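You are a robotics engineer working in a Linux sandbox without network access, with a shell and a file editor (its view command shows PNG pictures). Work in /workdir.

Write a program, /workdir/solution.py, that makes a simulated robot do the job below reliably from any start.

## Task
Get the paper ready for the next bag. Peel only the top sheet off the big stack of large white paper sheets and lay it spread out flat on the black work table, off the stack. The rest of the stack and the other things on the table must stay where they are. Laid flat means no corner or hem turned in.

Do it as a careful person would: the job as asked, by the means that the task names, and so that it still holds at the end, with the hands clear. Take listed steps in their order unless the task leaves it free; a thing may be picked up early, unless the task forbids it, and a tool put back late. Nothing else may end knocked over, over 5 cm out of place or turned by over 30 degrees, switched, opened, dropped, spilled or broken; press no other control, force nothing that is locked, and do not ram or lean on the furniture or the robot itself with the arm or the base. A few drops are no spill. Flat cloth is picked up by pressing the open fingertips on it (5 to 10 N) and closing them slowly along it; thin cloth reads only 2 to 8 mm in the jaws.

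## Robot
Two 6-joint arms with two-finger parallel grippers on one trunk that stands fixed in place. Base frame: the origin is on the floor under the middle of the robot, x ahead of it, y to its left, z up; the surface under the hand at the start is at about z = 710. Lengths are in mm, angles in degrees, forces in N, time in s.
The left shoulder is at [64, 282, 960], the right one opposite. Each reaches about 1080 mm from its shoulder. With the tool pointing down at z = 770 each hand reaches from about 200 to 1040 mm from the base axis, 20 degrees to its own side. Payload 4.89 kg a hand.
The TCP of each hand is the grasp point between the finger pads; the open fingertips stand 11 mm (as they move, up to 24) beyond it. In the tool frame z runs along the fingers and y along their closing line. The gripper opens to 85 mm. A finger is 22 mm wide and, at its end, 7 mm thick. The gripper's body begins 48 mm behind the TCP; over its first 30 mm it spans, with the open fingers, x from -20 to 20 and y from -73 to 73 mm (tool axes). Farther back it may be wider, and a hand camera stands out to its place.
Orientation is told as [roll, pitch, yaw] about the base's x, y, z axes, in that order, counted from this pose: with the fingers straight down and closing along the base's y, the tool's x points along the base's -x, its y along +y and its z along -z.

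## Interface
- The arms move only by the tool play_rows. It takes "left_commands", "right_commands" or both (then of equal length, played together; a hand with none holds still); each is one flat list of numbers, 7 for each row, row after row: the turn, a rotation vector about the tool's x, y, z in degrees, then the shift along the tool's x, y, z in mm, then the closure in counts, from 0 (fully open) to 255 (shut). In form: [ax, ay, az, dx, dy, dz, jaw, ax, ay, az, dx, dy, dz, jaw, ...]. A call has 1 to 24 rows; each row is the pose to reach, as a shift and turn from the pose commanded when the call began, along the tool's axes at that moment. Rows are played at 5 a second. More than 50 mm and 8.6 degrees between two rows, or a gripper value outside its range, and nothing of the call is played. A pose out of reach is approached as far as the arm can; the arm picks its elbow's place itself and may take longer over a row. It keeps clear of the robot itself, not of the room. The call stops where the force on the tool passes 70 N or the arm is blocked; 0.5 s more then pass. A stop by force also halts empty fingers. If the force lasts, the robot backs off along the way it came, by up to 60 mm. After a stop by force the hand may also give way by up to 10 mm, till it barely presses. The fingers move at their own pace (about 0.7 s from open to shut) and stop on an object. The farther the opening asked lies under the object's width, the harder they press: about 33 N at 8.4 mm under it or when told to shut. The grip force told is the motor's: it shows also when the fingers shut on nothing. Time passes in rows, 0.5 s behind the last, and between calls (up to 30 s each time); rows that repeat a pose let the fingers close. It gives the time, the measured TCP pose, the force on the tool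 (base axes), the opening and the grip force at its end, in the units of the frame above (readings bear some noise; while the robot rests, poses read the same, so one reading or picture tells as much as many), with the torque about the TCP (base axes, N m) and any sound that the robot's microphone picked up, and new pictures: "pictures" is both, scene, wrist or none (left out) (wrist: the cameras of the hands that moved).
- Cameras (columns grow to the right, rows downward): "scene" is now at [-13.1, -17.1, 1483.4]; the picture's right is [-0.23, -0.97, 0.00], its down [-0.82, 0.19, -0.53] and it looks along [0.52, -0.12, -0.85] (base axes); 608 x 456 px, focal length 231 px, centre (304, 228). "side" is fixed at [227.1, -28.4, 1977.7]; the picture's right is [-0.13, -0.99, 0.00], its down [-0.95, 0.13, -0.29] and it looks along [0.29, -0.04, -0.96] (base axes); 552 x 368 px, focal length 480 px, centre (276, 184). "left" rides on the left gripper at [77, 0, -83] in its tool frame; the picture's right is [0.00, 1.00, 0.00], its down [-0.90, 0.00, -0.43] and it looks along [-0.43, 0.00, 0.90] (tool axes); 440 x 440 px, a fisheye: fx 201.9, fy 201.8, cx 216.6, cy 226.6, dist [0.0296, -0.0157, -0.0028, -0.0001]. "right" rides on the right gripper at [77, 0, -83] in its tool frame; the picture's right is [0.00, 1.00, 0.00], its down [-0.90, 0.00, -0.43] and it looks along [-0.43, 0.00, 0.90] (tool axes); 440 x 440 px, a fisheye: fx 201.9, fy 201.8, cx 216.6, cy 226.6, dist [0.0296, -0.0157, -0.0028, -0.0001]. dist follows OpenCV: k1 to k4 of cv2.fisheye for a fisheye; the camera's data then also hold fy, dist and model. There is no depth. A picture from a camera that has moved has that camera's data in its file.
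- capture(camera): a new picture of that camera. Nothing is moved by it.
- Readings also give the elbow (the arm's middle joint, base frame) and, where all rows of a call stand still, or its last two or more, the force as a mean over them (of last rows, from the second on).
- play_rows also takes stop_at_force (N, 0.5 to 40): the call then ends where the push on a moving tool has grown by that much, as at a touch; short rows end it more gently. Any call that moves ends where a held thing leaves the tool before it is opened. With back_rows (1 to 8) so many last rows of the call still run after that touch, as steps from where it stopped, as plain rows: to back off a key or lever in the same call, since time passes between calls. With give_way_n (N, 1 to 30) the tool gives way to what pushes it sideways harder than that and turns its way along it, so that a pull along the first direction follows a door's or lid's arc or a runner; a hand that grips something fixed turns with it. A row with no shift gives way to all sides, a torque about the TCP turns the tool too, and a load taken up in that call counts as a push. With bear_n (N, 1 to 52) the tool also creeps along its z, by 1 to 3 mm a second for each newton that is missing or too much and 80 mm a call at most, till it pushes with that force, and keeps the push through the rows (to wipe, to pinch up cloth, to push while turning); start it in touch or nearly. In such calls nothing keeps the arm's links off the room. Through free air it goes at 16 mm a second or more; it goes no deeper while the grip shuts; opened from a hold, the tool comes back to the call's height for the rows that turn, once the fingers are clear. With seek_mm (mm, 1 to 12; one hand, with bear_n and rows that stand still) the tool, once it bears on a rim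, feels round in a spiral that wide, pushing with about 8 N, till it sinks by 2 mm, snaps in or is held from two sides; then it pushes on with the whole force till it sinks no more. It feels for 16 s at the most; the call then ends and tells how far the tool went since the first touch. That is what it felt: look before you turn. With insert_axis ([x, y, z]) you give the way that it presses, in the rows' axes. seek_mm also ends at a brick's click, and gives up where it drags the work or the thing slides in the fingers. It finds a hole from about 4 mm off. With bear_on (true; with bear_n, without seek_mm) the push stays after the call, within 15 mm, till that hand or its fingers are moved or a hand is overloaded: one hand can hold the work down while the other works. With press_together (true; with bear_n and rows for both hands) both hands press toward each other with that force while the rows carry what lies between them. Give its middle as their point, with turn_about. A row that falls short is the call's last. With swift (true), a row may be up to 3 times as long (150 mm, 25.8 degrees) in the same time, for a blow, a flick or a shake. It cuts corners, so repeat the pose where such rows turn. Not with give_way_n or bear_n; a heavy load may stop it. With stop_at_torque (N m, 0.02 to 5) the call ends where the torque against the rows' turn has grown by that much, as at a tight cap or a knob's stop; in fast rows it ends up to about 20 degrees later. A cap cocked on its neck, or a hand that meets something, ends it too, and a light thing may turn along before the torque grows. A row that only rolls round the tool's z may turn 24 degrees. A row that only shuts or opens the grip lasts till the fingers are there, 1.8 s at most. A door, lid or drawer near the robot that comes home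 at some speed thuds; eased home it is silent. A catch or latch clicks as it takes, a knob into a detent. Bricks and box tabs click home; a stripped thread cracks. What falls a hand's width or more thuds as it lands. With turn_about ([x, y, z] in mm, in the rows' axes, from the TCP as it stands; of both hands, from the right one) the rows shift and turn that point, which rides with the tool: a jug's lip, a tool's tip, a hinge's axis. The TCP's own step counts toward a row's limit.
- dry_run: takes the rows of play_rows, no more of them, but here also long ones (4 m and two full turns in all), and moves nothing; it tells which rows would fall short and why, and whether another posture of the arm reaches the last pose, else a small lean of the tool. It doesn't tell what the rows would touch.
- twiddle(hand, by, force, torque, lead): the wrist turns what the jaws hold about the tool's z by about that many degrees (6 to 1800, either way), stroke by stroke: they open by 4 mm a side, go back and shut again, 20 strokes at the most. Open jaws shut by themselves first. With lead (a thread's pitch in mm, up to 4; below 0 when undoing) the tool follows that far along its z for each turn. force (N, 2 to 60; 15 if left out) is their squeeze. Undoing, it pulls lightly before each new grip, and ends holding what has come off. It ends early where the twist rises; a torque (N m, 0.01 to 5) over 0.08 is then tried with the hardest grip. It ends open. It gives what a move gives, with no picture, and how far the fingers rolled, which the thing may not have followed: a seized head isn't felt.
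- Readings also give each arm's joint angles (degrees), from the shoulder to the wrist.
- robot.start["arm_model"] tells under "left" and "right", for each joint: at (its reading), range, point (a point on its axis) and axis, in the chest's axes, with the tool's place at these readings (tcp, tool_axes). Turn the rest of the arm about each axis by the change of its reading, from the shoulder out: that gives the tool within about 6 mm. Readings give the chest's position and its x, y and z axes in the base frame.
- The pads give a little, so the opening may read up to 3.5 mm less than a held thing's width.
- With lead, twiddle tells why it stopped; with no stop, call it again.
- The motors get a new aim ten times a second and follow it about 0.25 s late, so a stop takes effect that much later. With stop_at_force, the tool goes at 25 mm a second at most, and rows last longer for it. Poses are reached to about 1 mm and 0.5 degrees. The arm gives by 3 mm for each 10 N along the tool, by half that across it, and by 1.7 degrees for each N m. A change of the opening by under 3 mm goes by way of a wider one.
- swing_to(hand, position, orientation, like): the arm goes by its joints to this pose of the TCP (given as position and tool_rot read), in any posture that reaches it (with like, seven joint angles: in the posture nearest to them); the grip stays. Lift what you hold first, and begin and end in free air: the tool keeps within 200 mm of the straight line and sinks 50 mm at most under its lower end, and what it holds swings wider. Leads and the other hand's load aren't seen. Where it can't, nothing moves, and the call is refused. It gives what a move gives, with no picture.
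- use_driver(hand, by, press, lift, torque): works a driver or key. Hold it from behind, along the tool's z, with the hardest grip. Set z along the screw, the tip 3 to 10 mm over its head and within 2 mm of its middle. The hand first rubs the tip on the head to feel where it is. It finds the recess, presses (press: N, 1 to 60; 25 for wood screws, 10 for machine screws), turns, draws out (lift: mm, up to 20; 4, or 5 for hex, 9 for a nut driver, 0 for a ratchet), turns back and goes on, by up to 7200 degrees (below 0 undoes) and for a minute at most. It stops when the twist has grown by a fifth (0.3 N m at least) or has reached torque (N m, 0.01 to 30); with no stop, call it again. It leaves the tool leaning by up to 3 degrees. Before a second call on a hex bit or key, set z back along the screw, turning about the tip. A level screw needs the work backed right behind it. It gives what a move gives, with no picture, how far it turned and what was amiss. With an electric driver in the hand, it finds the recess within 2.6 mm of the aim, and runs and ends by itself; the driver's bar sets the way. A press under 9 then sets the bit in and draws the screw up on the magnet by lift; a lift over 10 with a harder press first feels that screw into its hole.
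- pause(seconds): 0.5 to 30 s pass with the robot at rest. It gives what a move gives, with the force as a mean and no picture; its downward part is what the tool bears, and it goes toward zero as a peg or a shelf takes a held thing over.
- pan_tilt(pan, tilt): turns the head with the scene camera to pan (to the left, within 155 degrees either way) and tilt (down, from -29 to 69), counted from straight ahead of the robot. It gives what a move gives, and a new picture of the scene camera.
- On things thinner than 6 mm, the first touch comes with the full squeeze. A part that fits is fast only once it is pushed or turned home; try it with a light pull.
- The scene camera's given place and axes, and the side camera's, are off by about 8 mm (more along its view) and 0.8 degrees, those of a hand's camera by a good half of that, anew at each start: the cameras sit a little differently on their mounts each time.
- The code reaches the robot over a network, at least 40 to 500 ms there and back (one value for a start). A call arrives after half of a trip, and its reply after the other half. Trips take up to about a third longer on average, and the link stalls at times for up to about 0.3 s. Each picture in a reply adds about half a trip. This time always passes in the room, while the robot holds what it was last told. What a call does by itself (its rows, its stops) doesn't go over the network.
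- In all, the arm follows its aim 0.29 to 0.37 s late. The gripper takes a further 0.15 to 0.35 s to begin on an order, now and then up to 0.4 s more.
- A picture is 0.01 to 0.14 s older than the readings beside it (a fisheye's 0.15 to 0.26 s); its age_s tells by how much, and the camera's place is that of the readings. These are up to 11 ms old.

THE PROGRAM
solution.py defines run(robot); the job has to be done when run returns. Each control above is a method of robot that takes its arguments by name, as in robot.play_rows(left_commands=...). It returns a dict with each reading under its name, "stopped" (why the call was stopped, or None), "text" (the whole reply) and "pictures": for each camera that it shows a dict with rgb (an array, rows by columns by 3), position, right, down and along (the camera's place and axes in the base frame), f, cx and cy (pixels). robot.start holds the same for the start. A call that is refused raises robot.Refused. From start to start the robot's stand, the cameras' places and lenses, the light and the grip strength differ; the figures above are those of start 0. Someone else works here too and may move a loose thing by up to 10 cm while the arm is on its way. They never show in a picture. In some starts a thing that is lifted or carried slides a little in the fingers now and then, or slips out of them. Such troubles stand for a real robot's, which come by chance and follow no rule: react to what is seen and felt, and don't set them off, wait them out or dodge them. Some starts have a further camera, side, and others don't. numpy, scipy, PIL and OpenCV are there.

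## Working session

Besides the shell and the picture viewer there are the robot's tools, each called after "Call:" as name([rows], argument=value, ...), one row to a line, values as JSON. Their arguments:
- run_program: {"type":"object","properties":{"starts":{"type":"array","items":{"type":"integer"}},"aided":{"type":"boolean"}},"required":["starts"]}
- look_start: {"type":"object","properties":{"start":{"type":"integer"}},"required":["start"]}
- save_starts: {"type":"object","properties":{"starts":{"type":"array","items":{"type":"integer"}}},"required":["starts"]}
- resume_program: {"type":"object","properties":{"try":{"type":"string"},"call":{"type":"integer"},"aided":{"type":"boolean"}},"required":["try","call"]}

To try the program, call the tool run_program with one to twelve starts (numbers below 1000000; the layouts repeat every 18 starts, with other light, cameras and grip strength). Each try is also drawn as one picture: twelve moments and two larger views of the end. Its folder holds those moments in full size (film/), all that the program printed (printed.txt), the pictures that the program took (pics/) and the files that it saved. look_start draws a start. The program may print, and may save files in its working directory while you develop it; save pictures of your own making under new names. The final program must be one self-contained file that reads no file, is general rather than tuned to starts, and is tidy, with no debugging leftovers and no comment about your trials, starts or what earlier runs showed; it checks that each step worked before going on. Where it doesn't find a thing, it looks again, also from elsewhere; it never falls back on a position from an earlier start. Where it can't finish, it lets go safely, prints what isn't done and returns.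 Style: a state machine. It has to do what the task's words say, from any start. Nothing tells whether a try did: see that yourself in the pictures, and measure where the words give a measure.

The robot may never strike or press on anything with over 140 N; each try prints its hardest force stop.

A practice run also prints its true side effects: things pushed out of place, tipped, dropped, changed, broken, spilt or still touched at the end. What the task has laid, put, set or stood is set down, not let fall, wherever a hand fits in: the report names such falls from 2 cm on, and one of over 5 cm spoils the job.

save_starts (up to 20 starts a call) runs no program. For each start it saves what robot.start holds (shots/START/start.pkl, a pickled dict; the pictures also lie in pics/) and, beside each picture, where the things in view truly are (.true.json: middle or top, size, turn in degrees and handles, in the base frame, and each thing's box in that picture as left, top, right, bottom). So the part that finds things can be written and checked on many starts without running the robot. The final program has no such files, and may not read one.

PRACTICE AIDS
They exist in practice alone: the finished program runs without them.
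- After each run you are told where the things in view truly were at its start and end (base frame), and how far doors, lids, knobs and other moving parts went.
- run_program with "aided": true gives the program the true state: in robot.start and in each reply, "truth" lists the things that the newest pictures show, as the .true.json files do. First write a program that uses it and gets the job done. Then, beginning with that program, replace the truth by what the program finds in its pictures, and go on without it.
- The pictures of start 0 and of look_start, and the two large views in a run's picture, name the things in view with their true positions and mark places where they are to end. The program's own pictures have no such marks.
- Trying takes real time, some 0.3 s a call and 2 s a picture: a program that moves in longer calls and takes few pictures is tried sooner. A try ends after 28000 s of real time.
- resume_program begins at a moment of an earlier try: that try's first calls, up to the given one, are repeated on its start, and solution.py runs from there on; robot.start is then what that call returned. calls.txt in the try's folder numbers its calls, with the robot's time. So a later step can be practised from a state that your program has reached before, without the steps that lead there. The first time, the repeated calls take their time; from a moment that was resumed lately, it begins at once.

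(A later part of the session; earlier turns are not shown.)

```bash
cd /workdir; cat > tools_show.py <<'E'
import json,pickle,numpy as np,cv2
for i in range(18):
    s=pickle.load(open(f'shots/{i}/start.pkl','rb'))
    th={}
    for c in s['pictures']:
        for t in json.load(open(f'shots/{i}/pics/000_{c}.true.json'))['things']:
            th.setdefault(t['name'],[]).append(t)
    print(i,list(s['pictures']),s['left_position'],s['right_position'],s['chest position'],s['head pan, tilt'])
    for n in th:
        if n in('paper bag','wad of paper'): continue
        t=dict(th[n][0]);t.pop('box',None);t.pop('name');print('    ',n,t)
ims=[]
for i in range(18):
    s=pickle.load(open(f'shots/{i}/start.pkl','rb'))
    ims.append(s['pictures']['side']['rgb'])
for k in range(2):
  m=np.vstack([np.hstack(ims[9*k+3*r:9*k+3*r+3]) for r in range(3)])
  cv2.imwrite(f'm_side{k}.png',m[...,::-1])
E
python3 tools_show.py
```

```text
0 ['scene', 'right', 'left', 'side'] [652.2, 301.8, 942.3] [620.0, -287.5, 962.3] [-0.2, 0.2, 960.0] [-13.2, 57.7]
     paper sheet {'centre': [848.0, 258.0, 747.0], 'corners': [[1017.0, 38.0, 747.0], [976.0, 504.0, 747.0], [679.0, 478.0, 747.0], [720.0, 12.0, 747.0]], 'top_z': 747.0}
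     black work table {'top': [609.0, -100.0, 710.0], 'size': [1160.0, 717.0], 'yaw': -90.0}
     unfinished paper bag {'centre': [598.0, -235.0, 712.0], 'corners': [[703.0, -300.0, 712.0], [703.0, -100.0, 711.0], [493.0, -100.0, 711.0], [503.0, -311.0, 711.0]], 'top_z': 718.0}
     clear plastic wrap {'centre': [742.0, 261.0, 707.0], 'corners': [[988.0, -51.0, 712.0], [927.0, 572.0, 670.0], [624.0, 550.0, 693.0], [626.0, -64.0, 710.0]], 'top_z': 714.0}
     wrapped wad of paper {'centre': [842.0, 244.0, 714.0], 'size': [468.0, 298.0, 9.0], 'yaw': -85.0, 'tilt': 0, 'foot_top_z': [710.0, 719.0]}
     yellow card former {'centre': [598.0, -108.0, 711.0], 'size': [201.0, 445.0, 1.0], 'yaw': 0.0, 'tilt': 0, 'foot_top_z': [710.0, 712.0]}
1 ['scene', 'right', 'left', 'side'] [657.6, 134.0, 953.8] [676.6, -364.8, 977.9] [0.0, 0.0, 959.9] [-19.0, 58.9]
     paper sheet {'centre': [898.0, 158.0, 747.0], 'corners': [[1067.0, -62.0, 747.0], [1026.0, 404.0, 747.0], [729.0, 378.0, 747.0], [770.0, -88.0, 747.0]], 'top_z': 747.0}
     black work table {'top': [659.0, -200.0, 710.0], 'size': [1160.0, 717.0], 'yaw': -90.0}
     unfinished paper bag {'centre': [648.0, -335.0, 712.0], 'corners': [[753.0, -400.0, 712.0], [753.0, -200.0, 711.0], [543.0, -200.0, 711.0], [553.0, -410.0, 711.0]], 'top_z': 718.0}
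     clear plastic wrap {'centre': [792.0, 161.0, 707.0], 'corners': [[1038.0, -150.0, 712.0], [977.0, 472.0, 670.0], [674.0, 450.0, 693.0], [676.0, -164.0, 710.0]], 'top_z': 714.0}
     yellow card former {'centre': [648.0, -207.0, 711.0], 'size': [201.0, 445.0, 1.0], 'yaw': 0.0, 'tilt': 0, 'foot_top_z': [710.0, 712.0]}
     wrapped wad of paper {'centre': [891.0, 144.0, 714.0], 'size': [468.0, 298.0, 9.0], 'yaw': -85.0, 'tilt': 0, 'foot_top_z': [710.0, 719.0]}
     clear paste tub {'centre': [934.0, -288.0, 745.0], 'size': [203.0, 138.0, 71.0], 'yaw': -88.0, 'tilt': 0, 'foot_top_z': [710.0, 781.0]}
2 ['scene', 'right', 'left', 'side'] [540.8, 147.1, 987.8] [617.7, -285.6, 1045.7] [0.1, -0.1, 960.1] [-10.1, 57.9]
     paper sheet {'centre': [848.0, 208.0, 747.0], 'corners': [[1017.0, -12.0, 747.0], [976.0, 454.0, 747.0], [679.0, 428.0, 747.0], [720.0, -38.0, 747.0]], 'top_z': 747.0}
     black work table {'top': [609.0, -150.0, 710.0], 'size': [1160.0, 717.0], 'yaw': -90.0}
     unfinished paper bag {'centre': [598.0, -285.0, 712.0], 'corners': [[703.0, -350.0, 712.0], [703.0, -150.0, 711.0], [493.0, -150.0, 711.0], [503.0, -361.0, 711.0]], 'top_z': 718.0}
     clear plastic wrap {'centre': [742.0, 211.0, 707.0], 'corners': [[988.0, -101.0, 712.0], [927.0, 522.0, 670.0], [624.0, 500.0, 693.0], [626.0, -114.0, 710.0]], 'top_z': 714.0}
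     yellow card former {'centre': [598.0, -158.0, 711.0], 'size': [201.0, 445.0, 1.0], 'yaw': 0.0, 'tilt': 0, 'foot_top_z': [710.0, 712.0]}
     clear paste tub {'centre': [884.0, -238.0, 745.0], 'size': [203.0, 138.0, 71.0], 'yaw': -88.0, 'tilt': 0, 'foot_top_z': [710.0, 781.0]}
     wrapped wad of paper {'centre': [842.0, 194.0, 714.0], 'size': [468.0, 298.0, 9.0], 'yaw': -85.0, 'tilt': 0, 'foot_top_z': [710.0, 719.0]}
3 ['scene', 'right', 'left', 'side'] [693.6, 376.2, 973.9] [588.6, -291.8, 962.7] [-0.1, 0.0, 959.9] [-6.8, 61.3]
     paper sheet {'centre': [848.0, 258.0, 747.0], 'corners': [[1017.0, 38.0, 747.0], [976.0, 504.0, 747.0], [679.0, 478.0, 747.0], [720.0, 12.0, 747.0]], 'top_z': 747.0}
     black work table {'top': [609.0, -100.0, 710.0], 'size': [1160.0, 717.0], 'yaw': -90.0}
     unfinished paper bag {'centre': [598.0, -235.0, 712.0], 'corners': [[703.0, -300.0, 712.0], [703.0, -100.0, 711.0], [493.0, -100.0, 711.0], [503.0, -311.0, 711.0]], 'top_z': 718.0}
     clear plastic wrap {'centre': [742.0, 261.0, 707.0], 'corners': [[988.0, -51.0, 712.0], [927.0, 572.0, 670.0], [624.0, 550.0, 693.0], [626.0, -64.0, 710.0]], 'top_z': 714.0}
     yellow card former {'centre': [598.0, -108.0, 711.0], 'size': [201.0, 445.0, 1.0], 'yaw': 0.0, 'tilt': 0, 'foot_top_z': [710.0, 712.0]}
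     wrapped wad of paper {'centre': [842.0, 244.0, 714.0], 'size': [468.0, 298.0, 9.0], 'yaw': -85.0, 'tilt': 0, 'foot_top_z': [710.0, 719.0]}
     bamboo paste brush {'centre': [518.0, -535.0, 715.0], 'size': [260.0, 12.0, 11.0], 'yaw': 88.0, 'tilt': 0, 'foot_top_z': [709.0, 721.0]}
4 ['scene', 'right', 'left', 'side'] [669.9, 219.1, 984.3] [691.3, -397.8, 1027.4] [-0.0, 0.0, 960.0] [-17.0, 59.0]
     paper sheet {'centre': [898.0, 158.0, 747.0], 'corners': [[1067.0, -62.0, 747.0], [1026.0, 404.0, 747.0], [729.0, 378.0, 747.0], [770.0, -88.0, 747.0]], 'top_z': 747.0}
     black work table {'top': [659.0, -200.0, 710.0], 'size': [1160.0, 717.0], 'yaw': -90.0}
     clear plastic wrap {'centre': [792.0, 161.0, 707.0], 'corners': [[1038.0, -151.0, 712.0], [977.0, 472.0, 670.0], [674.0, 450.0, 693.0], [676.0, -164.0, 710.0]], 'top_z': 714.0}
     unfinished paper bag {'centre': [648.0, -335.0, 712.0], 'corners': [[753.0, -400.0, 712.0], [753.0, -200.0, 711.0], [543.0, -200.0, 711.0], [553.0, -411.0, 711.0]], 'top_z': 718.0}
     wrapped wad of paper {'centre': [892.0, 144.0, 714.0], 'size': [468.0, 298.0, 9.0], 'yaw': -85.0, 'tilt': 0, 'foot_top_z': [710.0, 719.0]}
     yellow card former {'centre': [648.0, -208.0, 711.0], 'size': [201.0, 445.0, 1.0], 'yaw': 0.0, 'tilt': 0, 'foot_top_z': [710.0, 712.0]}
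5 ['scene', 'right', 'left', 'side'] [728.4, 269.6, 956.1] [682.8, -301.9, 1002.7] [-0.1, -0.1, 960.2] [-10.8, 56.7]
     paper sheet {'centre': [848.0, 208.0, 747.0], 'corners': [[1017.0, -12.0, 747.0], [976.0, 454.0, 747.0], [679.0, 428.0, 747.0], [720.0, -38.0, 747.0]], 'top_z': 747.0}
     black work table {'top': [609.0, -150.0, 710.0], 'size': [1160.0, 717.0], 'yaw': -90.0}
     clear plastic wrap {'centre': [742.0, 211.0, 707.0], 'corners': [[988.0, -101.0, 712.0], [927.0, 522.0, 670.0], [624.0, 500.0, 693.0], [626.0, -114.0, 710.0]], 'top_z': 714.0}
     wrapped wad of paper {'centre': [842.0, 194.0, 714.0], 'size': [468.0, 298.0, 9.0], 'yaw': -85.0, 'tilt': 0, 'foot_top_z': [710.0, 719.0]}
     unfinished paper bag {'centre': [598.0, -285.0, 712.0], 'corners': [[703.0, -350.0, 712.0], [703.0, -150.0, 711.0], [493.0, -150.0, 711.0], [503.0, -361.0, 711.0]], 'top_z': 718.0}
     clear paste tub {'centre': [884.0, -238.0, 745.0], 'size': [203.0, 138.0, 71.0], 'yaw': -88.0, 'tilt': 0, 'foot_top_z': [710.0, 781.0]}
     yellow card former {'centre': [598.0, -158.0, 711.0], 'size': [201.0, 445.0, 1.0], 'yaw': 0.0, 'tilt': 0, 'foot_top_z': [710.0, 712.0]}
6 ['scene', 'right', 'left', 'side'] [602.0, 207.6, 973.4] [695.9, -237.1, 981.3] [0.1, -0.2, 959.9] [-10.0, 62.9]
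     paper sheet {'centre': [848.0, 258.0, 747.0], 'corners': [[1017.0, 38.0, 747.0], [976.0, 504.0, 747.0], [679.0, 478.0, 747.0], [720.0, 12.0, 747.0]], 'top_z': 747.0}
     black work table {'top': [609.0, -100.0, 710.0], 'size': [1160.0, 717.0], 'yaw': -90.0}
     unfinished paper bag {'centre': [598.0, -235.0, 712.0], 'corners': [[703.0, -300.0, 712.0], [703.0, -100.0, 711.0], [493.0, -100.0, 711.0], [503.0, -311.0, 711.0]], 'top_z': 718.0}
     clear plastic wrap {'centre': [742.0, 261.0, 707.0], 'corners': [[988.0, -51.0, 712.0], [927.0, 572.0, 670.0], [624.0, 550.0, 693.0], [626.0, -64.0, 710.0]], 'top_z': 714.0}
     clear paste tub {'centre': [884.0, -188.0, 745.0], 'size': [203.0, 138.0, 71.0], 'yaw': -88.0, 'tilt': 0, 'foot_top_z': [710.0, 781.0]}
     yellow card former {'centre': [598.0, -108.0, 711.0], 'size': [201.0, 445.0, 1.0], 'yaw': 0.0, 'tilt': 0, 'foot_top_z': [710.0, 712.0]}
     wrapped wad of paper {'centre': [842.0, 244.0, 714.0], 'size': [468.0, 298.0, 9.0], 'yaw': -85.0, 'tilt': 0, 'foot_top_z': [710.0, 719.0]}
7 ['scene', 'right', 'left', 'side'] [548.3, 117.0, 979.3] [704.3, -366.0, 942.6] [0.1, 0.0, 960.0] [-18.6, 52.5]
     paper sheet {'centre': [898.0, 158.0, 747.0], 'corners': [[1067.0, -62.0, 747.0], [1026.0, 404.0, 747.0], [729.0, 378.0, 747.0], [770.0, -88.0, 747.0]], 'top_z': 747.0}
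     black work table {'top': [659.0, -200.0, 710.0], 'size': [1160.0, 717.0], 'yaw': -90.0}
     unfinished paper bag {'centre': [648.0, -335.0, 712.0], 'corners': [[753.0, -400.0, 712.0], [753.0, -200.0, 711.0], [543.0, -200.0, 711.0], [553.0, -410.0, 711.0]], 'top_z': 718.0}
     yellow card former {'centre': [648.0, -207.0, 711.0], 'size': [201.0, 445.0, 1.0], 'yaw': 0.0, 'tilt': 0, 'foot_top_z': [710.0, 712.0]}
     clear paste tub {'centre': [934.0, -288.0, 745.0], 'size': [203.0, 138.0, 71.0], 'yaw': -88.0, 'tilt': 0, 'foot_top_z': [710.0, 781.0]}
8 ['scene', 'right', 'left', 'side'] [624.3, 210.2, 995.2] [668.5, -356.1, 990.2] [-0.1, 0.1, 959.9] [-15.8, 60.3]
     paper sheet {'centre': [848.0, 208.0, 747.0], 'corners': [[1017.0, -12.0, 747.0], [976.0, 454.0, 747.0], [679.0, 428.0, 747.0], [720.0, -38.0, 747.0]], 'top_z': 747.0}
     black work table {'top': [609.0, -150.0, 710.0], 'size': [1160.0, 717.0], 'yaw': -90.0}
     unfinished paper bag {'centre': [598.0, -285.0, 712.0], 'corners': [[703.0, -350.0, 712.0], [703.0, -150.0, 711.0], [493.0, -150.0, 711.0], [503.0, -360.0, 711.0]], 'top_z': 718.0}
     clear plastic wrap {'centre': [742.0, 211.0, 707.0], 'corners': [[988.0, -100.0, 712.0], [927.0, 522.0, 670.0], [624.0, 500.0, 693.0], [626.0, -114.0, 710.0]], 'top_z': 714.0}
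9 ['scene', 'right', 'left', 'side'] [553.6, 281.9, 951.6] [526.5, -192.5, 965.9] [-0.1, 0.1, 959.9] [-8.3, 52.5]
     paper sheet {'centre': [848.0, 258.0, 747.0], 'corners': [[1017.0, 38.0, 747.0], [976.0, 504.0, 747.0], [679.0, 478.0, 747.0], [720.0, 12.0, 747.0]], 'top_z': 747.0}
     black work table {'top': [609.0, -100.0, 710.0], 'size': [1160.0, 717.0], 'yaw': -90.0}
     unfinished paper bag {'centre': [598.0, -235.0, 712.0], 'corners': [[703.0, -300.0, 712.0], [703.0, -100.0, 711.0], [493.0, -100.0, 711.0], [503.0, -311.0, 711.0]], 'top_z': 718.0}
     yellow card former {'centre': [598.0, -108.0, 711.0], 'size': [201.0, 445.0, 1.0], 'yaw': 0.0, 'tilt': 0, 'foot_top_z': [710.0, 712.0]}
     clear plastic wrap {'centre': [742.0, 261.0, 707.0], 'corners': [[988.0, -51.0, 712.0], [927.0, 572.0, 670.0], [624.0, 550.0, 693.0], [626.0, -64.0, 710.0]], 'top_z': 714.0}
     wrapped wad of paper {'centre': [842.0, 244.0, 714.0], 'size': [468.0, 298.0, 9.0], 'yaw': -85.0, 'tilt': 0, 'foot_top_z': [710.0, 719.0]}
     clear paste tub {'centre': [884.0, -188.0, 745.0], 'size': [203.0, 138.0, 71.0], 'yaw': -88.0, 'tilt': 0, 'foot_top_z': [710.0, 781.0]}
     bamboo paste brush {'centre': [518.0, -535.0, 715.0], 'size': [260.0, 12.0, 11.0], 'yaw': 88.0, 'tilt': 0, 'foot_top_z': [709.0, 721.0]}
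10 ['scene', 'right', 'left', 'side'] [544.2, 134.9, 1036.5] [647.4, -446.1, 1034.0] [-0.1, -0.0, 960.0] [-18.1, 61.2]
     paper sheet {'centre': [898.0, 158.0, 747.0], 'corners': [[1067.0, -62.0, 747.0], [1026.0, 404.0, 747.0], [729.0, 378.0, 747.0], [770.0, -88.0, 747.0]], 'top_z': 747.0}
     black work table {'top': [659.0, -200.0, 710.0], 'size': [1160.0, 717.0], 'yaw': -90.0}
     unfinished paper bag {'centre': [648.0, -335.0, 712.0], 'corners': [[753.0, -400.0, 712.0], [753.0, -200.0, 711.0], [543.0, -200.0, 711.0], [553.0, -411.0, 711.0]], 'top_z': 718.0}
     bamboo paste brush {'centre': [568.0, -635.0, 715.0], 'size': [260.0, 12.0, 11.0], 'yaw': 88.0, 'tilt': 0, 'foot_top_z': [709.0, 721.0]}
11 ['scene', 'right', 'left', 'side'] [661.8, 255.0, 1022.6] [522.1, -204.0, 1045.3] [0.2, 0.1, 960.0] [-16.9, 56.8]
     paper sheet {'centre': [848.0, 208.0, 747.0], 'corners': [[1017.0, -12.0, 747.0], [976.0, 454.0, 747.0], [679.0, 428.0, 747.0], [720.0, -38.0, 747.0]], 'top_z': 747.0}
     black work table {'top': [609.0, -150.0, 710.0], 'size': [1160.0, 717.0], 'yaw': -90.0}
     clear plastic wrap {'centre': [742.0, 211.0, 707.0], 'corners': [[988.0, -101.0, 712.0], [927.0, 522.0, 670.0], [624.0, 500.0, 693.0], [626.0, -114.0, 710.0]], 'top_z': 714.0}
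     yellow card former {'centre': [598.0, -158.0, 711.0], 'size': [201.0, 445.0, 1.0], 'yaw': 0.0, 'tilt': 0, 'foot_top_z': [710.0, 712.0]}
     unfinished paper bag {'centre': [598.0, -285.0, 712.0], 'corners': [[703.0, -350.0, 712.0], [703.0, -150.0, 711.0], [493.0, -150.0, 711.0], [503.0, -361.0, 711.0]], 'top_z': 718.0}
     wrapped wad of paper {'centre': [842.0, 194.0, 714.0], 'size': [468.0, 298.0, 9.0], 'yaw': -85.0, 'tilt': 0, 'foot_top_z': [710.0, 719.0]}
12 ['scene', 'right', 'left', 'side'] [603.3, 208.0, 956.5] [608.9, -316.1, 1011.1] [-0.1, -0.0, 959.8] [-15.2, 55.1]
     paper sheet {'centre': [898.0, 158.0, 747.0], 'corners': [[1067.0, -62.0, 747.0], [1026.0, 404.0, 747.0], [729.0, 378.0, 747.0], [770.0, -88.0, 747.0]], 'top_z': 747.0}
     black work table {'top': [659.0, -200.0, 710.0], 'size': [1160.0, 717.0], 'yaw': -90.0}
     unfinished paper bag {'centre': [648.0, -335.0, 712.0], 'corners': [[753.0, -400.0, 712.0], [753.0, -200.0, 711.0], [543.0, -200.0, 711.0], [553.0, -411.0, 711.0]], 'top_z': 718.0}
     clear plastic wrap {'centre': [792.0, 161.0, 707.0], 'corners': [[1038.0, -151.0, 712.0], [977.0, 472.0, 670.0], [674.0, 450.0, 693.0], [676.0, -164.0, 710.0]], 'top_z': 714.0}
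     yellow card former {'centre': [648.0, -208.0, 711.0], 'size': [201.0, 445.0, 1.0], 'yaw': 0.0, 'tilt': 0, 'foot_top_z': [710.0, 712.0]}
     wrapped wad of paper {'centre': [892.0, 144.0, 714.0], 'size': [468.0, 298.0, 9.0], 'yaw': -85.0, 'tilt': 0, 'foot_top_z': [710.0, 719.0]}
     clear paste tub {'centre': [934.0, -288.0, 745.0], 'size': [203.0, 138.0, 71.0], 'yaw': -88.0, 'tilt': 0, 'foot_top_z': [710.0, 781.0]}
     bamboo paste brush {'centre': [568.0, -635.0, 715.0], 'size': [260.0, 12.0, 11.0], 'yaw': 88.0, 'tilt': 0, 'foot_top_z': [709.0, 721.0]}
13 ['scene', 'right', 'left', 'side'] [707.7, 207.2, 971.1] [688.9, -399.3, 945.1] [-0.1, 0.1, 959.8] [-13.8, 57.4]
     paper sheet {'centre': [848.0, 208.0, 747.0], 'corners': [[1017.0, -12.0, 747.0], [976.0, 454.0, 747.0], [679.0, 428.0, 747.0], [720.0, -38.0, 747.0]], 'top_z': 747.0}
     black work table {'top': [609.0, -150.0, 710.0], 'size': [1160.0, 717.0], 'yaw': -90.0}
     clear plastic wrap {'centre': [742.0, 211.0, 707.0], 'corners': [[988.0, -100.0, 712.0], [927.0, 522.0, 670.0], [624.0, 500.0, 693.0], [626.0, -114.0, 710.0]], 'top_z': 714.0}
     unfinished paper bag {'centre': [598.0, -285.0, 712.0], 'corners': [[703.0, -350.0, 712.0], [703.0, -150.0, 711.0], [493.0, -150.0, 711.0], [503.0, -360.0, 711.0]], 'top_z': 718.0}
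14 ['scene', 'right', 'left', 'side'] [723.9, 314.3, 991.5] [719.9, -360.8, 978.4] [-0.1, 0.1, 960.1] [-18.3, 68.3]
     paper sheet {'centre': [848.0, 208.0, 747.0], 'corners': [[1017.0, -12.0, 747.0], [976.0, 454.0, 747.0], [679.0, 428.0, 747.0], [720.0, -38.0, 747.0]], 'top_z': 747.0}
     black work table {'top': [609.0, -150.0, 710.0], 'size': [1160.0, 717.0], 'yaw': -90.0}
     unfinished paper bag {'centre': [598.0, -285.0, 712.0], 'corners': [[703.0, -350.0, 712.0], [703.0, -150.0, 711.0], [493.0, -150.0, 711.0], [503.0, -361.0, 711.0]], 'top_z': 718.0}
     clear plastic wrap {'centre': [742.0, 211.0, 707.0], 'corners': [[988.0, -101.0, 712.0], [927.0, 522.0, 670.0], [624.0, 500.0, 693.0], [626.0, -114.0, 710.0]], 'top_z': 714.0}
     clear paste tub {'centre': [884.0, -238.0, 745.0], 'size': [203.0, 138.0, 71.0], 'yaw': -88.0, 'tilt': 0, 'foot_top_z': [710.0, 781.0]}
15 ['scene', 'right', 'left', 'side'] [714.6, 340.4, 953.0] [696.4, -354.9, 1010.9] [0.0, 0.1, 959.9] [-16.7, 60.3]
     paper sheet {'centre': [848.0, 208.0, 747.0], 'corners': [[1017.0, -12.0, 747.0], [976.0, 454.0, 747.0], [679.0, 428.0, 747.0], [720.0, -38.0, 747.0]], 'top_z': 747.0}
     black work table {'top': [609.0, -150.0, 710.0], 'size': [1160.0, 717.0], 'yaw': -90.0}
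     clear plastic wrap {'centre': [742.0, 211.0, 707.0], 'corners': [[988.0, -101.0, 712.0], [927.0, 522.0, 670.0], [624.0, 500.0, 693.0], [626.0, -114.0, 710.0]], 'top_z': 714.0}
     wrapped wad of paper {'centre': [842.0, 194.0, 714.0], 'size': [468.0, 298.0, 9.0], 'yaw': -85.0, 'tilt': 0, 'foot_top_z': [710.0, 719.0]}
     unfinished paper bag {'centre': [598.0, -285.0, 712.0], 'corners': [[703.0, -350.0, 712.0], [703.0, -150.0, 711.0], [493.0, -150.0, 711.0], [503.0, -361.0, 711.0]], 'top_z': 718.0}
     clear paste tub {'centre': [884.0, -238.0, 745.0], 'size': [203.0, 138.0, 71.0], 'yaw': -88.0, 'tilt': 0, 'foot_top_z': [710.0, 781.0]}
16 ['scene', 'right', 'left', 'side'] [575.4, 223.4, 976.3] [584.4, -320.5, 947.9] [-0.0, 0.1, 960.0] [-10.2, 57.2]
     paper sheet {'centre': [848.0, 208.0, 747.0], 'corners': [[1017.0, -12.0, 747.0], [976.0, 454.0, 747.0], [679.0, 428.0, 747.0], [720.0, -38.0, 747.0]], 'top_z': 747.0}
     black work table {'top': [609.0, -150.0, 710.0], 'size': [1160.0, 717.0], 'yaw': -90.0}
     unfinished paper bag {'centre': [598.0, -285.0, 712.0], 'corners': [[703.0, -350.0, 712.0], [703.0, -150.0, 711.0], [493.0, -150.0, 711.0], [503.0, -361.0, 711.0]], 'top_z': 718.0}
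     yellow card former {'centre': [598.0, -158.0, 711.0], 'size': [201.0, 445.0, 1.0], 'yaw': 0.0, 'tilt': 0, 'foot_top_z': [710.0, 712.0]}
     clear plastic wrap {'centre': [742.0, 211.0, 707.0], 'corners': [[988.0, -101.0, 712.0], [927.0, 522.0, 670.0], [624.0, 500.0, 693.0], [626.0, -114.0, 710.0]], 'top_z': 714.0}
     bamboo paste brush {'centre': [518.0, -585.0, 715.0], 'size': [260.0, 12.0, 11.0], 'yaw': 88.0, 'tilt': 0, 'foot_top_z': [709.0, 721.0]}
     clear paste tub {'centre': [884.0, -238.0, 745.0], 'size': [203.0, 138.0, 71.0], 'yaw': -88.0, 'tilt': 0, 'foot_top_z': [710.0, 781.0]}
     wrapped wad of paper {'centre': [842.0, 194.0, 714.0], 'size': [468.0, 298.0, 9.0], 'yaw': -85.0, 'tilt': 0, 'foot_top_z': [710.0, 719.0]}
17 ['scene', 'right', 'left', 'side'] [559.6, 254.8, 974.8] [669.9, -370.1, 1015.2] [-0.1, -0.0, 959.9] [-10.3, 60.0]
     paper sheet {'centre': [848.0, 208.0, 747.0], 'corners': [[1017.0, -12.0, 747.0], [976.0, 454.0, 747.0], [679.0, 428.0, 747.0], [720.0, -38.0, 747.0]], 'top_z': 747.0}
     black work table {'top': [609.0, -150.0, 710.0], 'size': [1160.0, 717.0], 'yaw': -90.0}
     unfinished paper bag {'centre': [598.0, -285.0, 712.0], 'corners': [[703.0, -350.0, 712.0], [703.0, -150.0, 711.0], [493.0, -150.0, 711.0], [503.0, -361.0, 711.0]], 'top_z': 718.0}
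     clear plastic wrap {'centre': [742.0, 211.0, 707.0], 'corners': [[988.0, -101.0, 712.0], [927.0, 522.0, 670.0], [624.0, 500.0, 693.0], [626.0, -114.0, 710.0]], 'top_z': 714.0}
```

View /workdir/m_side0.png

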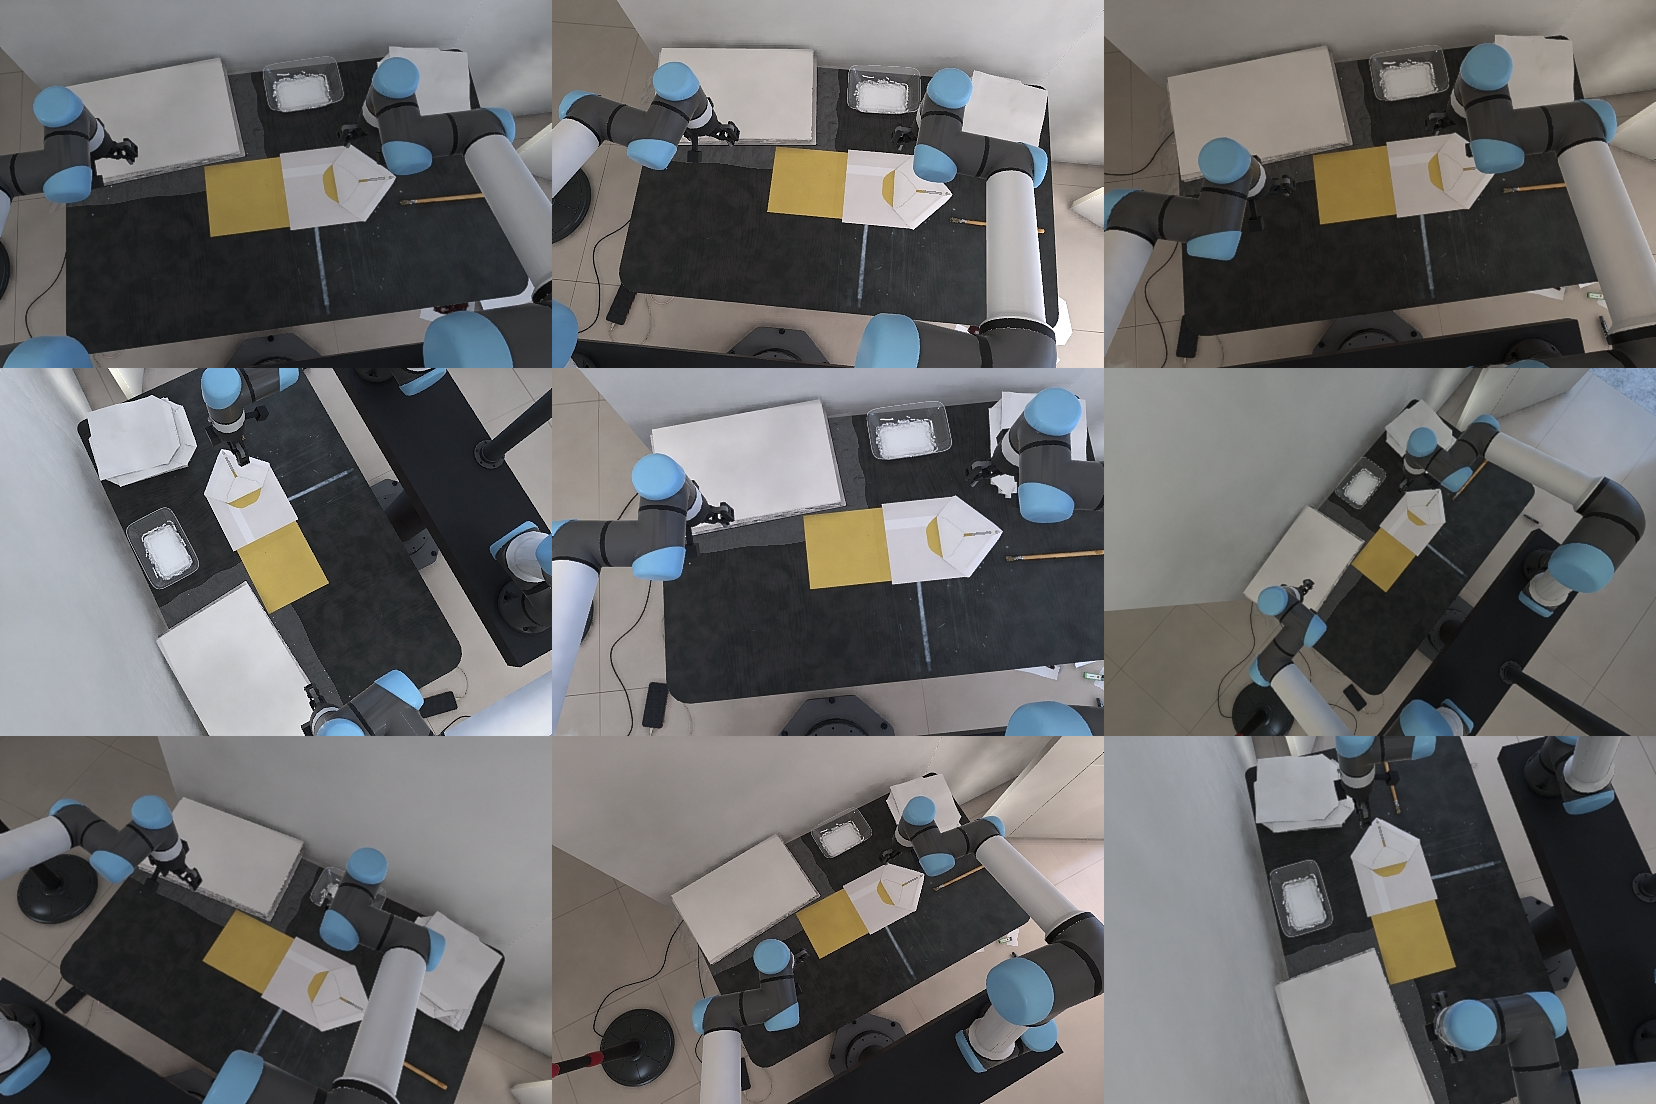

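```bash
cd /workdir; python3 -c "
import pickle,cv2,numpy as np
s=pickle.load(open('shots/0/start.pkl','rb'))
p=s['pictures']
a=cv2.resize(p['side']['rgb'],None,fx=2.5,fy=2.5,interpolation=cv2.INTER_CUBIC)
cv2.imwrite('v1.png',a[...,::-1])
a=np.hstack([cv2.resize(p[c]['rgb'],None,fx=2,fy=2,interpolation=cv2.INTER_CUBIC) for c in ['left','right']])
cv2.imwrite('v2.png',a[...,::-1])
"
```

```text
(no output)
```

View /workdir/v1.png

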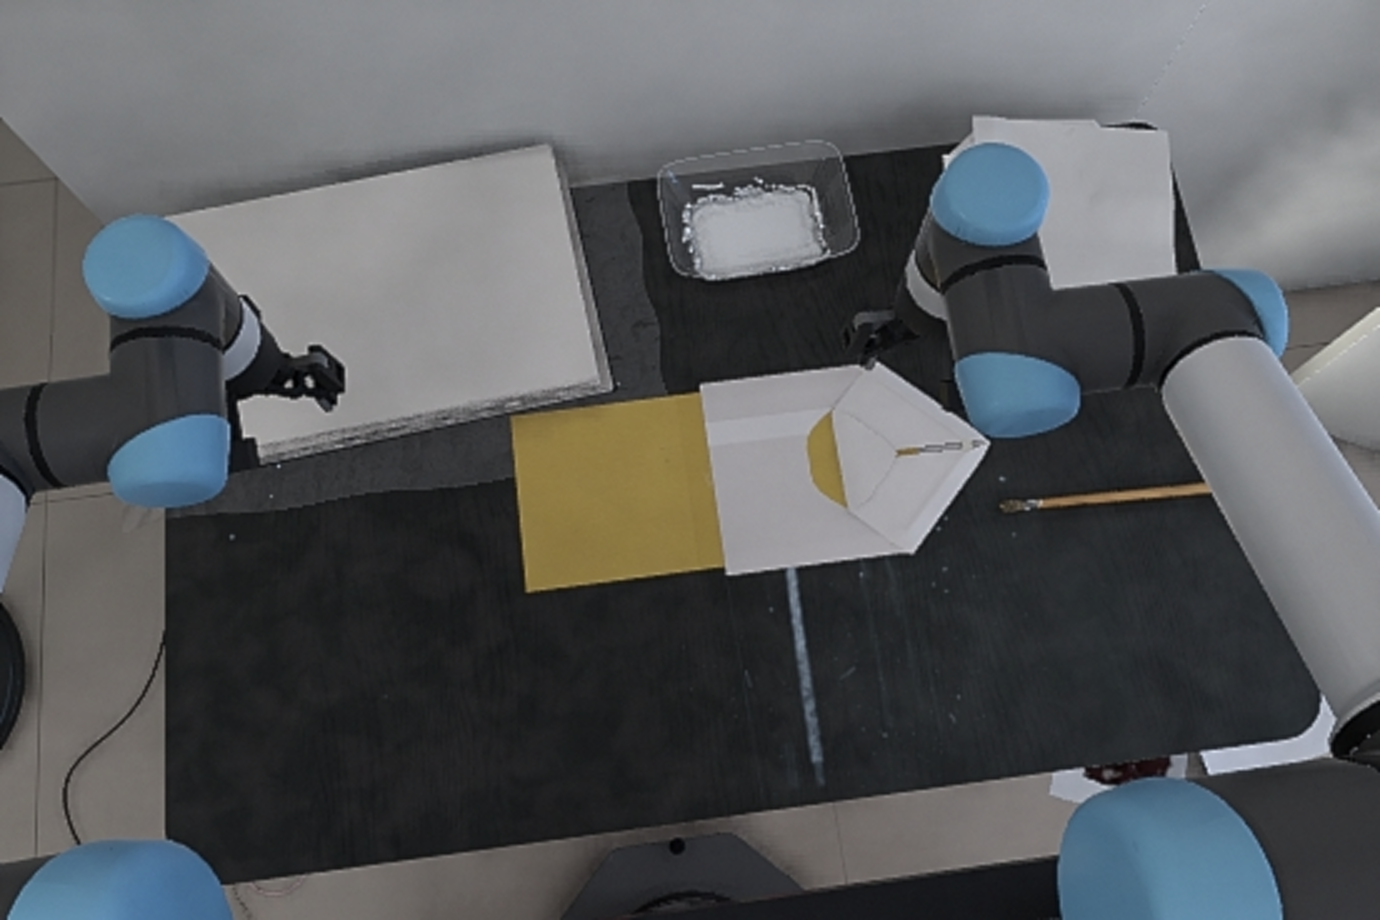

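View /workdir/v2.png

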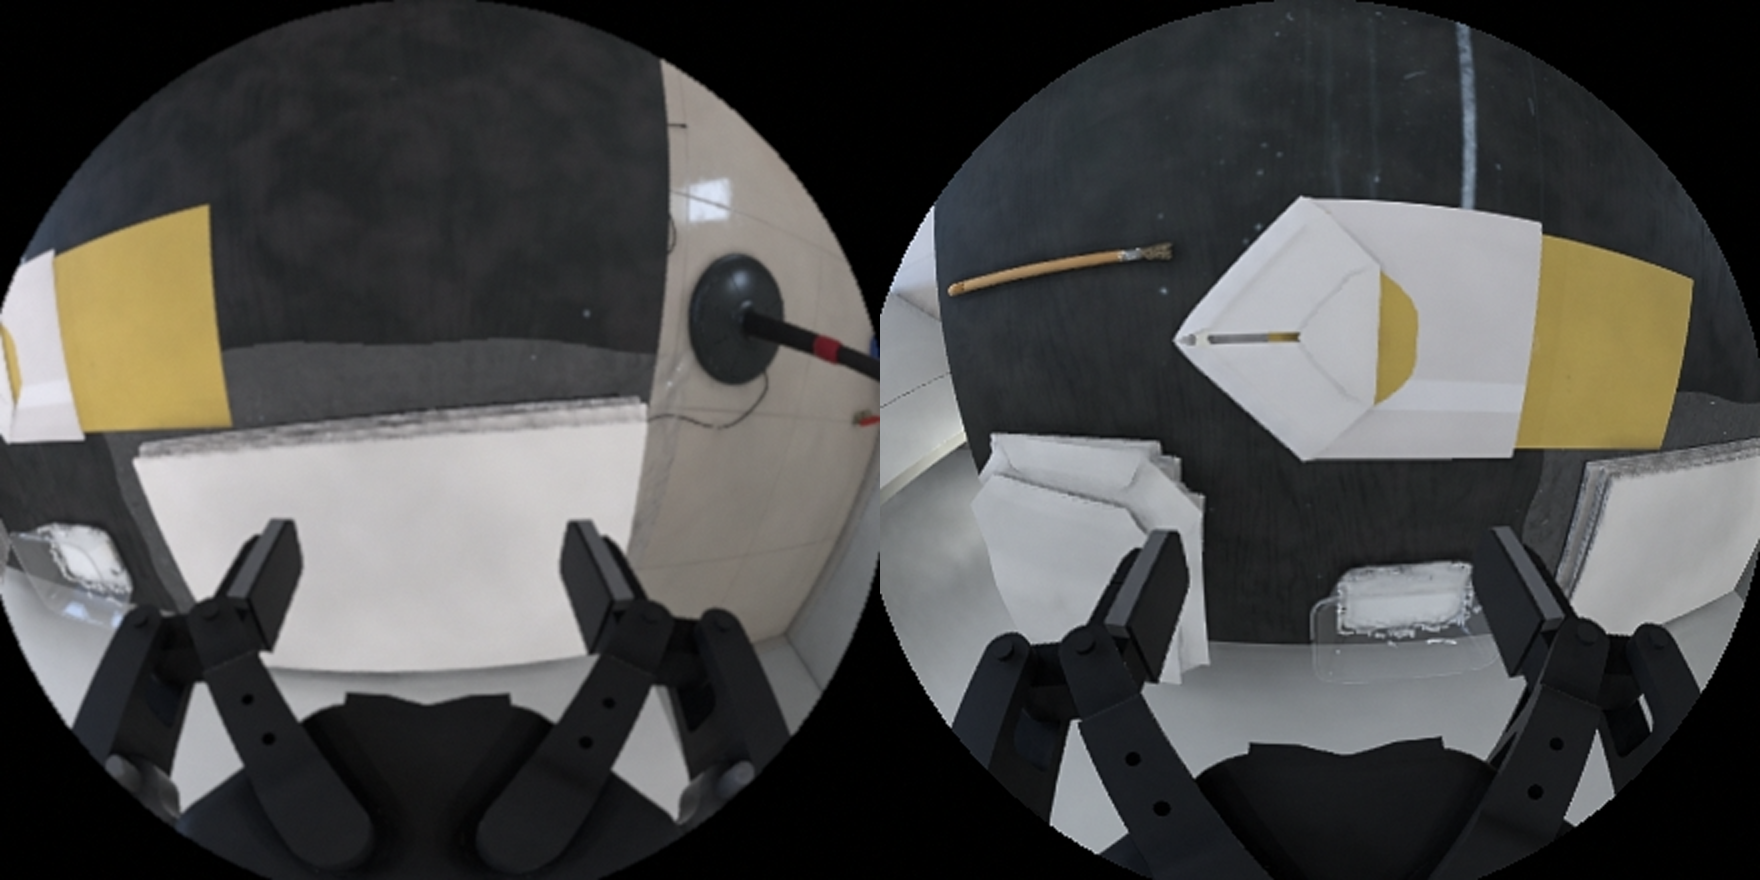

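```bash
mkdir -p /workdir/dev; cd /workdir; cat > dev/lib.py <<'E'
import numpy as np, cv2, time
from scipy.spatial.transform import Rotation as Rot, Slerp
R0=np.diag([-1.,1.,-1.])
def rpy(r=0,p=0,y=0): return Rot.from_euler('xyz',[r,p,y],degrees=True).as_matrix()@R0
def torpy(R): return Rot.from_matrix(R@R0).as_euler('xyz',degrees=True)
class B:
    def __init__(s,robot):
        s.r=robot; s.st=dict(robot.start); s.jaw={h:(0 if s.st[h+'_grip_width']>80 else 255 if s.st[h+'_grip_width']<10 else 255*(1-s.st[h+'_grip_width']/85)) for h in('left','right')}
    def pose(s,h): return np.array(s.st[h+'_position'],float), rpy(*s.st[h+'_tool_rot'])
    def upd(s,r,tag=''):
        s.st.update(r)
        print(tag,'t',r.get('clock'),'stop',r.get('stopped'))
        for h in('left','right'):
            if h+'_position' in r and h in s.act: print('   ',h,r[h+'_position'],r[h+'_tool_rot'],'F',r[h+'_contact_force'],'w',r[h+'_grip_width'],r[h+'_grasp_force'])
        ex=[l for l in r['text'].split('\n') if not l.startswith(('left_','right_','clock','chest','head'))]
        if ex: print('    ',ex)
        for t in r.get('truth',[]) or []:
            if isinstance(t,dict) and t.get('name')=='paper sheet': print('     SHEET',t)
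        return r
    def rows(s,h,wps):
        p0,Ra=s.pose(h); out=[]
        for p,R,j in wps:
            out+= list(Rot.from_matrix(Ra.T@R).as_rotvec(degrees=True))+list(Ra.T@(np.array(p)-p0))+[float(j)]
        return [float(v) for v in out]
    def play(s,wps,tag='',**kw):
        s.act=list(wps)
        a={h+'_commands':s.rows(h,w) for h,w in wps.items()}
        for h,w in wps.items(): s.jaw[h]=w[-1][2]
        return s.upd(s.r.play_rows(**a,**kw),tag)
    def move(s,tg,step=40,ang=7,tag='',hold=0,**kw):
        n=1; path={}
        for h,(p,R,j) in tg.items():
            p0,Ra=s.pose(h); R=Ra if R is None else R; p=p0 if p is None else np.array(p,float); j=s.jaw[h] if j is None else j
            rv=Rot.from_matrix(R@Ra.T).as_rotvec()
            n=max(n,int(np.ceil(np.linalg.norm(p-p0)/step)),int(np.ceil(np.degrees(np.linalg.norm(rv))/ang)))
            path[h]=(p0,Ra,p,rv,j)
        ts=list(np.arange(1,n+1)/n)+[1]*hold
        pics=kw.pop('pictures',None)
        for k in range(0,len(ts),24):
            w={h:[(p0+(p-p0)*t,Rot.from_rotvec(rv*t).as_matrix()@Ra,j) for t in ts[k:k+24]] for h,(p0,Ra,p,rv,j) in path.items()}
            if pics and k+24>=len(ts): kw['pictures']=pics
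            r=s.play(w,tag,**kw)
            if r['stopped']: break
        return r
    def cap(s,c):
        r=s.r.capture(camera=c)
        tr=r.get('truth',[]) or []
        if isinstance(tr,dict): tr=tr.get('things',[])
        for t in tr:
            if isinstance(t,dict) and t.get('name')=='paper sheet': print('     SHEET',c,t['centre'],t.get('corners'),t.get('top_z'))
        return r['pictures'][c]
    def still(s,h,jaws,tag='',**kw):
        s.act=[h]; a=[]
        for j in jaws: a+=[0,0,0,0,0,0,float(j)]
        s.jaw[h]=jaws[-1]
        return s.upd(s.r.play_rows(**{h+'_commands':a},**kw),tag)
E
cat > dev/mk.sh <<'E'
#!/bin/bash
cat /workdir/dev/lib.py /workdir/dev/$1 > /workdir/solution.py
E
chmod +x dev/mk.sh
cat > dev/e1.py <<'E'
def run(robot):
    b=B(robot)
    print(type(robot.start.get('truth')))
    R=rpy(0,0,5)
    p=np.array([725,250,800.])
    b.move({'left':(p,R,0),'right':([600,-20,860],rpy(50,0,0)@Rot.from_euler('z',90,degrees=True).as_matrix() if 0 else Rot.from_euler('x',35,degrees=True).as_matrix()@rpy(0,0,90),0)},tag='above',pictures='both')
    b.move({'left':(p-[0,0,55],R,0)},step=4,tag='touch',stop_at_force=3)
    b.still('left',[0]*4,tag='bear',bear_n=7)
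    b.cap('right')
    b.still('left',list(np.linspace(8,128,12)),tag='close1',bear_n=7)
    b.cap('right');b.cap('left')
    b.still('left',list(np.linspace(136,255,12))+[255]*3,tag='close2',bear_n=7)
    b.cap('right');b.cap('left')
    p,_=b.pose('left')
    b.move({'left':(p+[0,0,40],R,None)},step=8,tag='lift')
    b.cap('right');b.cap('left');b.cap('side')
    b.move({'right':([620,-290,960],rpy(),0)},tag='away')
    b.move({'left':([300,250,p[2]+10],R,None)},step=20,tag='drag')
    b.cap('side');b.cap('left')
    b.move({'left':([300,250,p[2]-35],R,None)},step=5,tag='down',stop_at_force=3)
    b.cap('side');b.cap('left')
    b.still('left',list(np.linspace(240,0,12)),tag='open')
    b.move({'left':([300,250,900],R,None)},step=20,tag='up')
    b.cap('side');b.cap('left')
E
dev/mk.sh e1.py
```

```text
(no output)
```

Call:
run_program(starts=[0], aided=true)

```text
start 0: the program ran to its end; ended at 45 s after 25 calls; force stops 0; side effects: none; picture: runs/002_start0/film.png
truly, at the start (base frame, mm): paper sheet middle [848.0, 258.0, 747.0]; black work table top [609.0, -100.0, 710.0], turned -90.0 degrees; unfinished paper bag middle [598.0, -235.0, 712.0]; clear plastic wrap middle [742.0, 261.0, 707.0]; wad of paper middle [841.0, 263.0, 737.0], turned -84.0 degrees; wad of paper middle [847.0, 257.0, 743.0], turned -85.0 degrees; wad of paper middle [844.0, 257.0, 730.0], turned -85.0 degrees; wad of paper middle [839.0, 262.0, 723.0], turned -84.0 degrees; wrapped wad of paper middle [842.0, 244.0, 714.0], turned -85.0 degrees; paper bag middle [772.0, -498.0, 790.0]; yellow card former middle [598.0, -108.0, 711.0], turned 0.0 degrees; paper bag middle [828.0, -507.0, 786.0], turned 83.0 degrees; paper bag middle [817.0,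 -505.0, 769.0], turned 81.0 degrees; paper bag middle [808.0, -528.0, 793.0]; paper bag middle [825.0, -513.0, 780.0], turned 84.0 degrees; paper bag middle [829.0, -512.0, 774.0], turned 83.0 degrees
truly, at the end (base frame, mm): paper sheet middle [417.0, 266.0, 719.0]; black work table top [609.0, -100.0, 710.0], turned -90.0 degrees; unfinished paper bag middle [598.0, -235.0, 712.0]; paper bag middle [772.0, -498.0, 790.0]; yellow card former middle [598.0, -108.0, 711.0], turned 0.0 degrees; paper bag middle [828.0, -507.0, 786.0], turned 83.0 degrees; paper bag middle [817.0, -505.0, 769.0], turned 81.0 degrees; paper bag middle [808.0, -528.0, 793.0]; paper bag middle [825.0, -513.0, 780.0], turned 84.0 degrees; paper bag middle [829.0, -512.0, 774.0], turned 83.0 degrees; paper bag middle [815.0, -515.0, 763.0], turned 83.0 degrees; paper bag middle [820.0, -517.0, 758.0], turned 82.0 degrees; clear paste tub middle [884.0, -188.0, 745.0], turned -88.0 degrees; bamboo paste brush middle [518.0, -535.0, 715.0], turned 88.0 degrees; paper bag middle [814.0, -527.0, 746.0], turned 86.0 degrees; paper bag middle [821.0, -529.0, 752.0], turned 86.0 degrees
t joints allow a turn about the tool's z of: [170.0, -170.0]"]
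     SHEET {'name': 'paper sheet', 'centre': [835.0, 263.0, 762.0], 'corners': [[993.0, 58.0, 746.0], [942.0, 499.0, 746.0], [654.0, 424.0, 746.0], [695.0, 63.0, 746.0]], 'top_z': 821.0}
drag t 33.0 stop None
    left [299.9, 248.7, 780.7] [-0.3, 0.0, 5.1] F [-0.1, -0.1, -0.4] w 1.7 32.8
     ["left joints allow a turn about the tool's z of: [180.0, -160.0]"]
     SHEET {'name': 'paper sheet', 'centre': [410.0, 263.0, 731.0], 'corners': [[570.0, 63.0, 711.0], [513.0, 499.0, 710.0], [226.0, 418.0, 710.0], [272.0, 64.0, 710.0]], 'top_z': 795.0}
     SHEET side [410.0, 263.0, 731.0] [[570.0, 63.0, 711.0], [513.0, 499.0, 710.0], [226.0, 418.0, 710.0], [272.0, 64.0, 710.0]] 795.0
     SHEET left [410.0, 263.0, 731.0] [[570.0, 63.0, 711.0], [513.0, 499.0, 710.0], [226.0, 418.0, 710.0], [272.0, 64.0, 710.0]] 795.0
down t 35.9 stop None
    left [300.4, 249.7, 736.4] [0.2, -0.1, 5.1] F [-0.4, 1.0, 0.2] w 1.7 33.9
     ["left joints allow a turn about the tool's z of: [180.0, -160.0]"]
     SHEET {'name': 'paper sheet', 'centre': [412.0, 259.0, 724.0], 'corners': [[566.0, 48.0, 711.0], [530.0, 493.0, 710.0], [240.0, 434.0, 736.0], [276.0, 63.0, 760.0]], 'top_z': 767.0}
     SHEET side [412.0, 259.0, 724.0] [[566.0, 48.0, 711.0], [530.0, 493.0, 710.0], [241.0, 433.0, 741.0], [277.0, 64.0, 763.0]] 767.0
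     SHEET left [412.0, 259.0, 724.0] [[566.0, 48.0, 711.0], [530.0, 492.0, 710.0], [241.0, 434.0, 740.0], [277.0, 64.0, 762.0]] 767.0
open t 41.6 stop None
    left [300.4, 249.7, 735.9] [0.2, -0.2, 5.1] F [1.4, -0.5, 0.8] w 85.4 0.1
     ["left joints allow a turn about the tool's z of: [180.0, -160.0]"]
     SHEET {'name': 'paper sheet', 'centre': [417.0, 266.0, 719.0], 'corners': [[582.0, 49.0, 711.0], [536.0, 511.0, 710.0], [244.0, 465.0, 726.0], [286.0, 37.0, 731.0]], 'top_z': 749.0}
up t 44.1 stop None
    left [300.1, 250.4, 900.0] [-0.3, 0.1, 5.1] F [0.5, -0.2, 0.2] w 85.4 0.1
     ["left joints allow a turn about the tool's z of: [180.0, -160.0]"]
     SHEET {'name': 'paper sheet', 'centre': [417.0, 266.0, 719.0], 'corners': [[582.0, 49.0, 711.0], [536.0, 511.0, 710.0], [244.0, 465.0, 726.0], [286.0, 37.0, 731.0]], 'top_z': 749.0}
     SHEET side [417.0, 266.0, 719.0] [[582.0, 49.0, 711.0], [536.0, 511.0, 710.0], [244.0, 465.0, 726.0], [286.0, 37.0, 731.0]] 749.0
     SHEET left [417.0, 266.0, 719.0] [[582.0, 49.0, 711.0], [536.0, 511.0, 710.0], [244.0, 465.0, 726.0], [286.0, 37.0, 731.0]] 749.0
```

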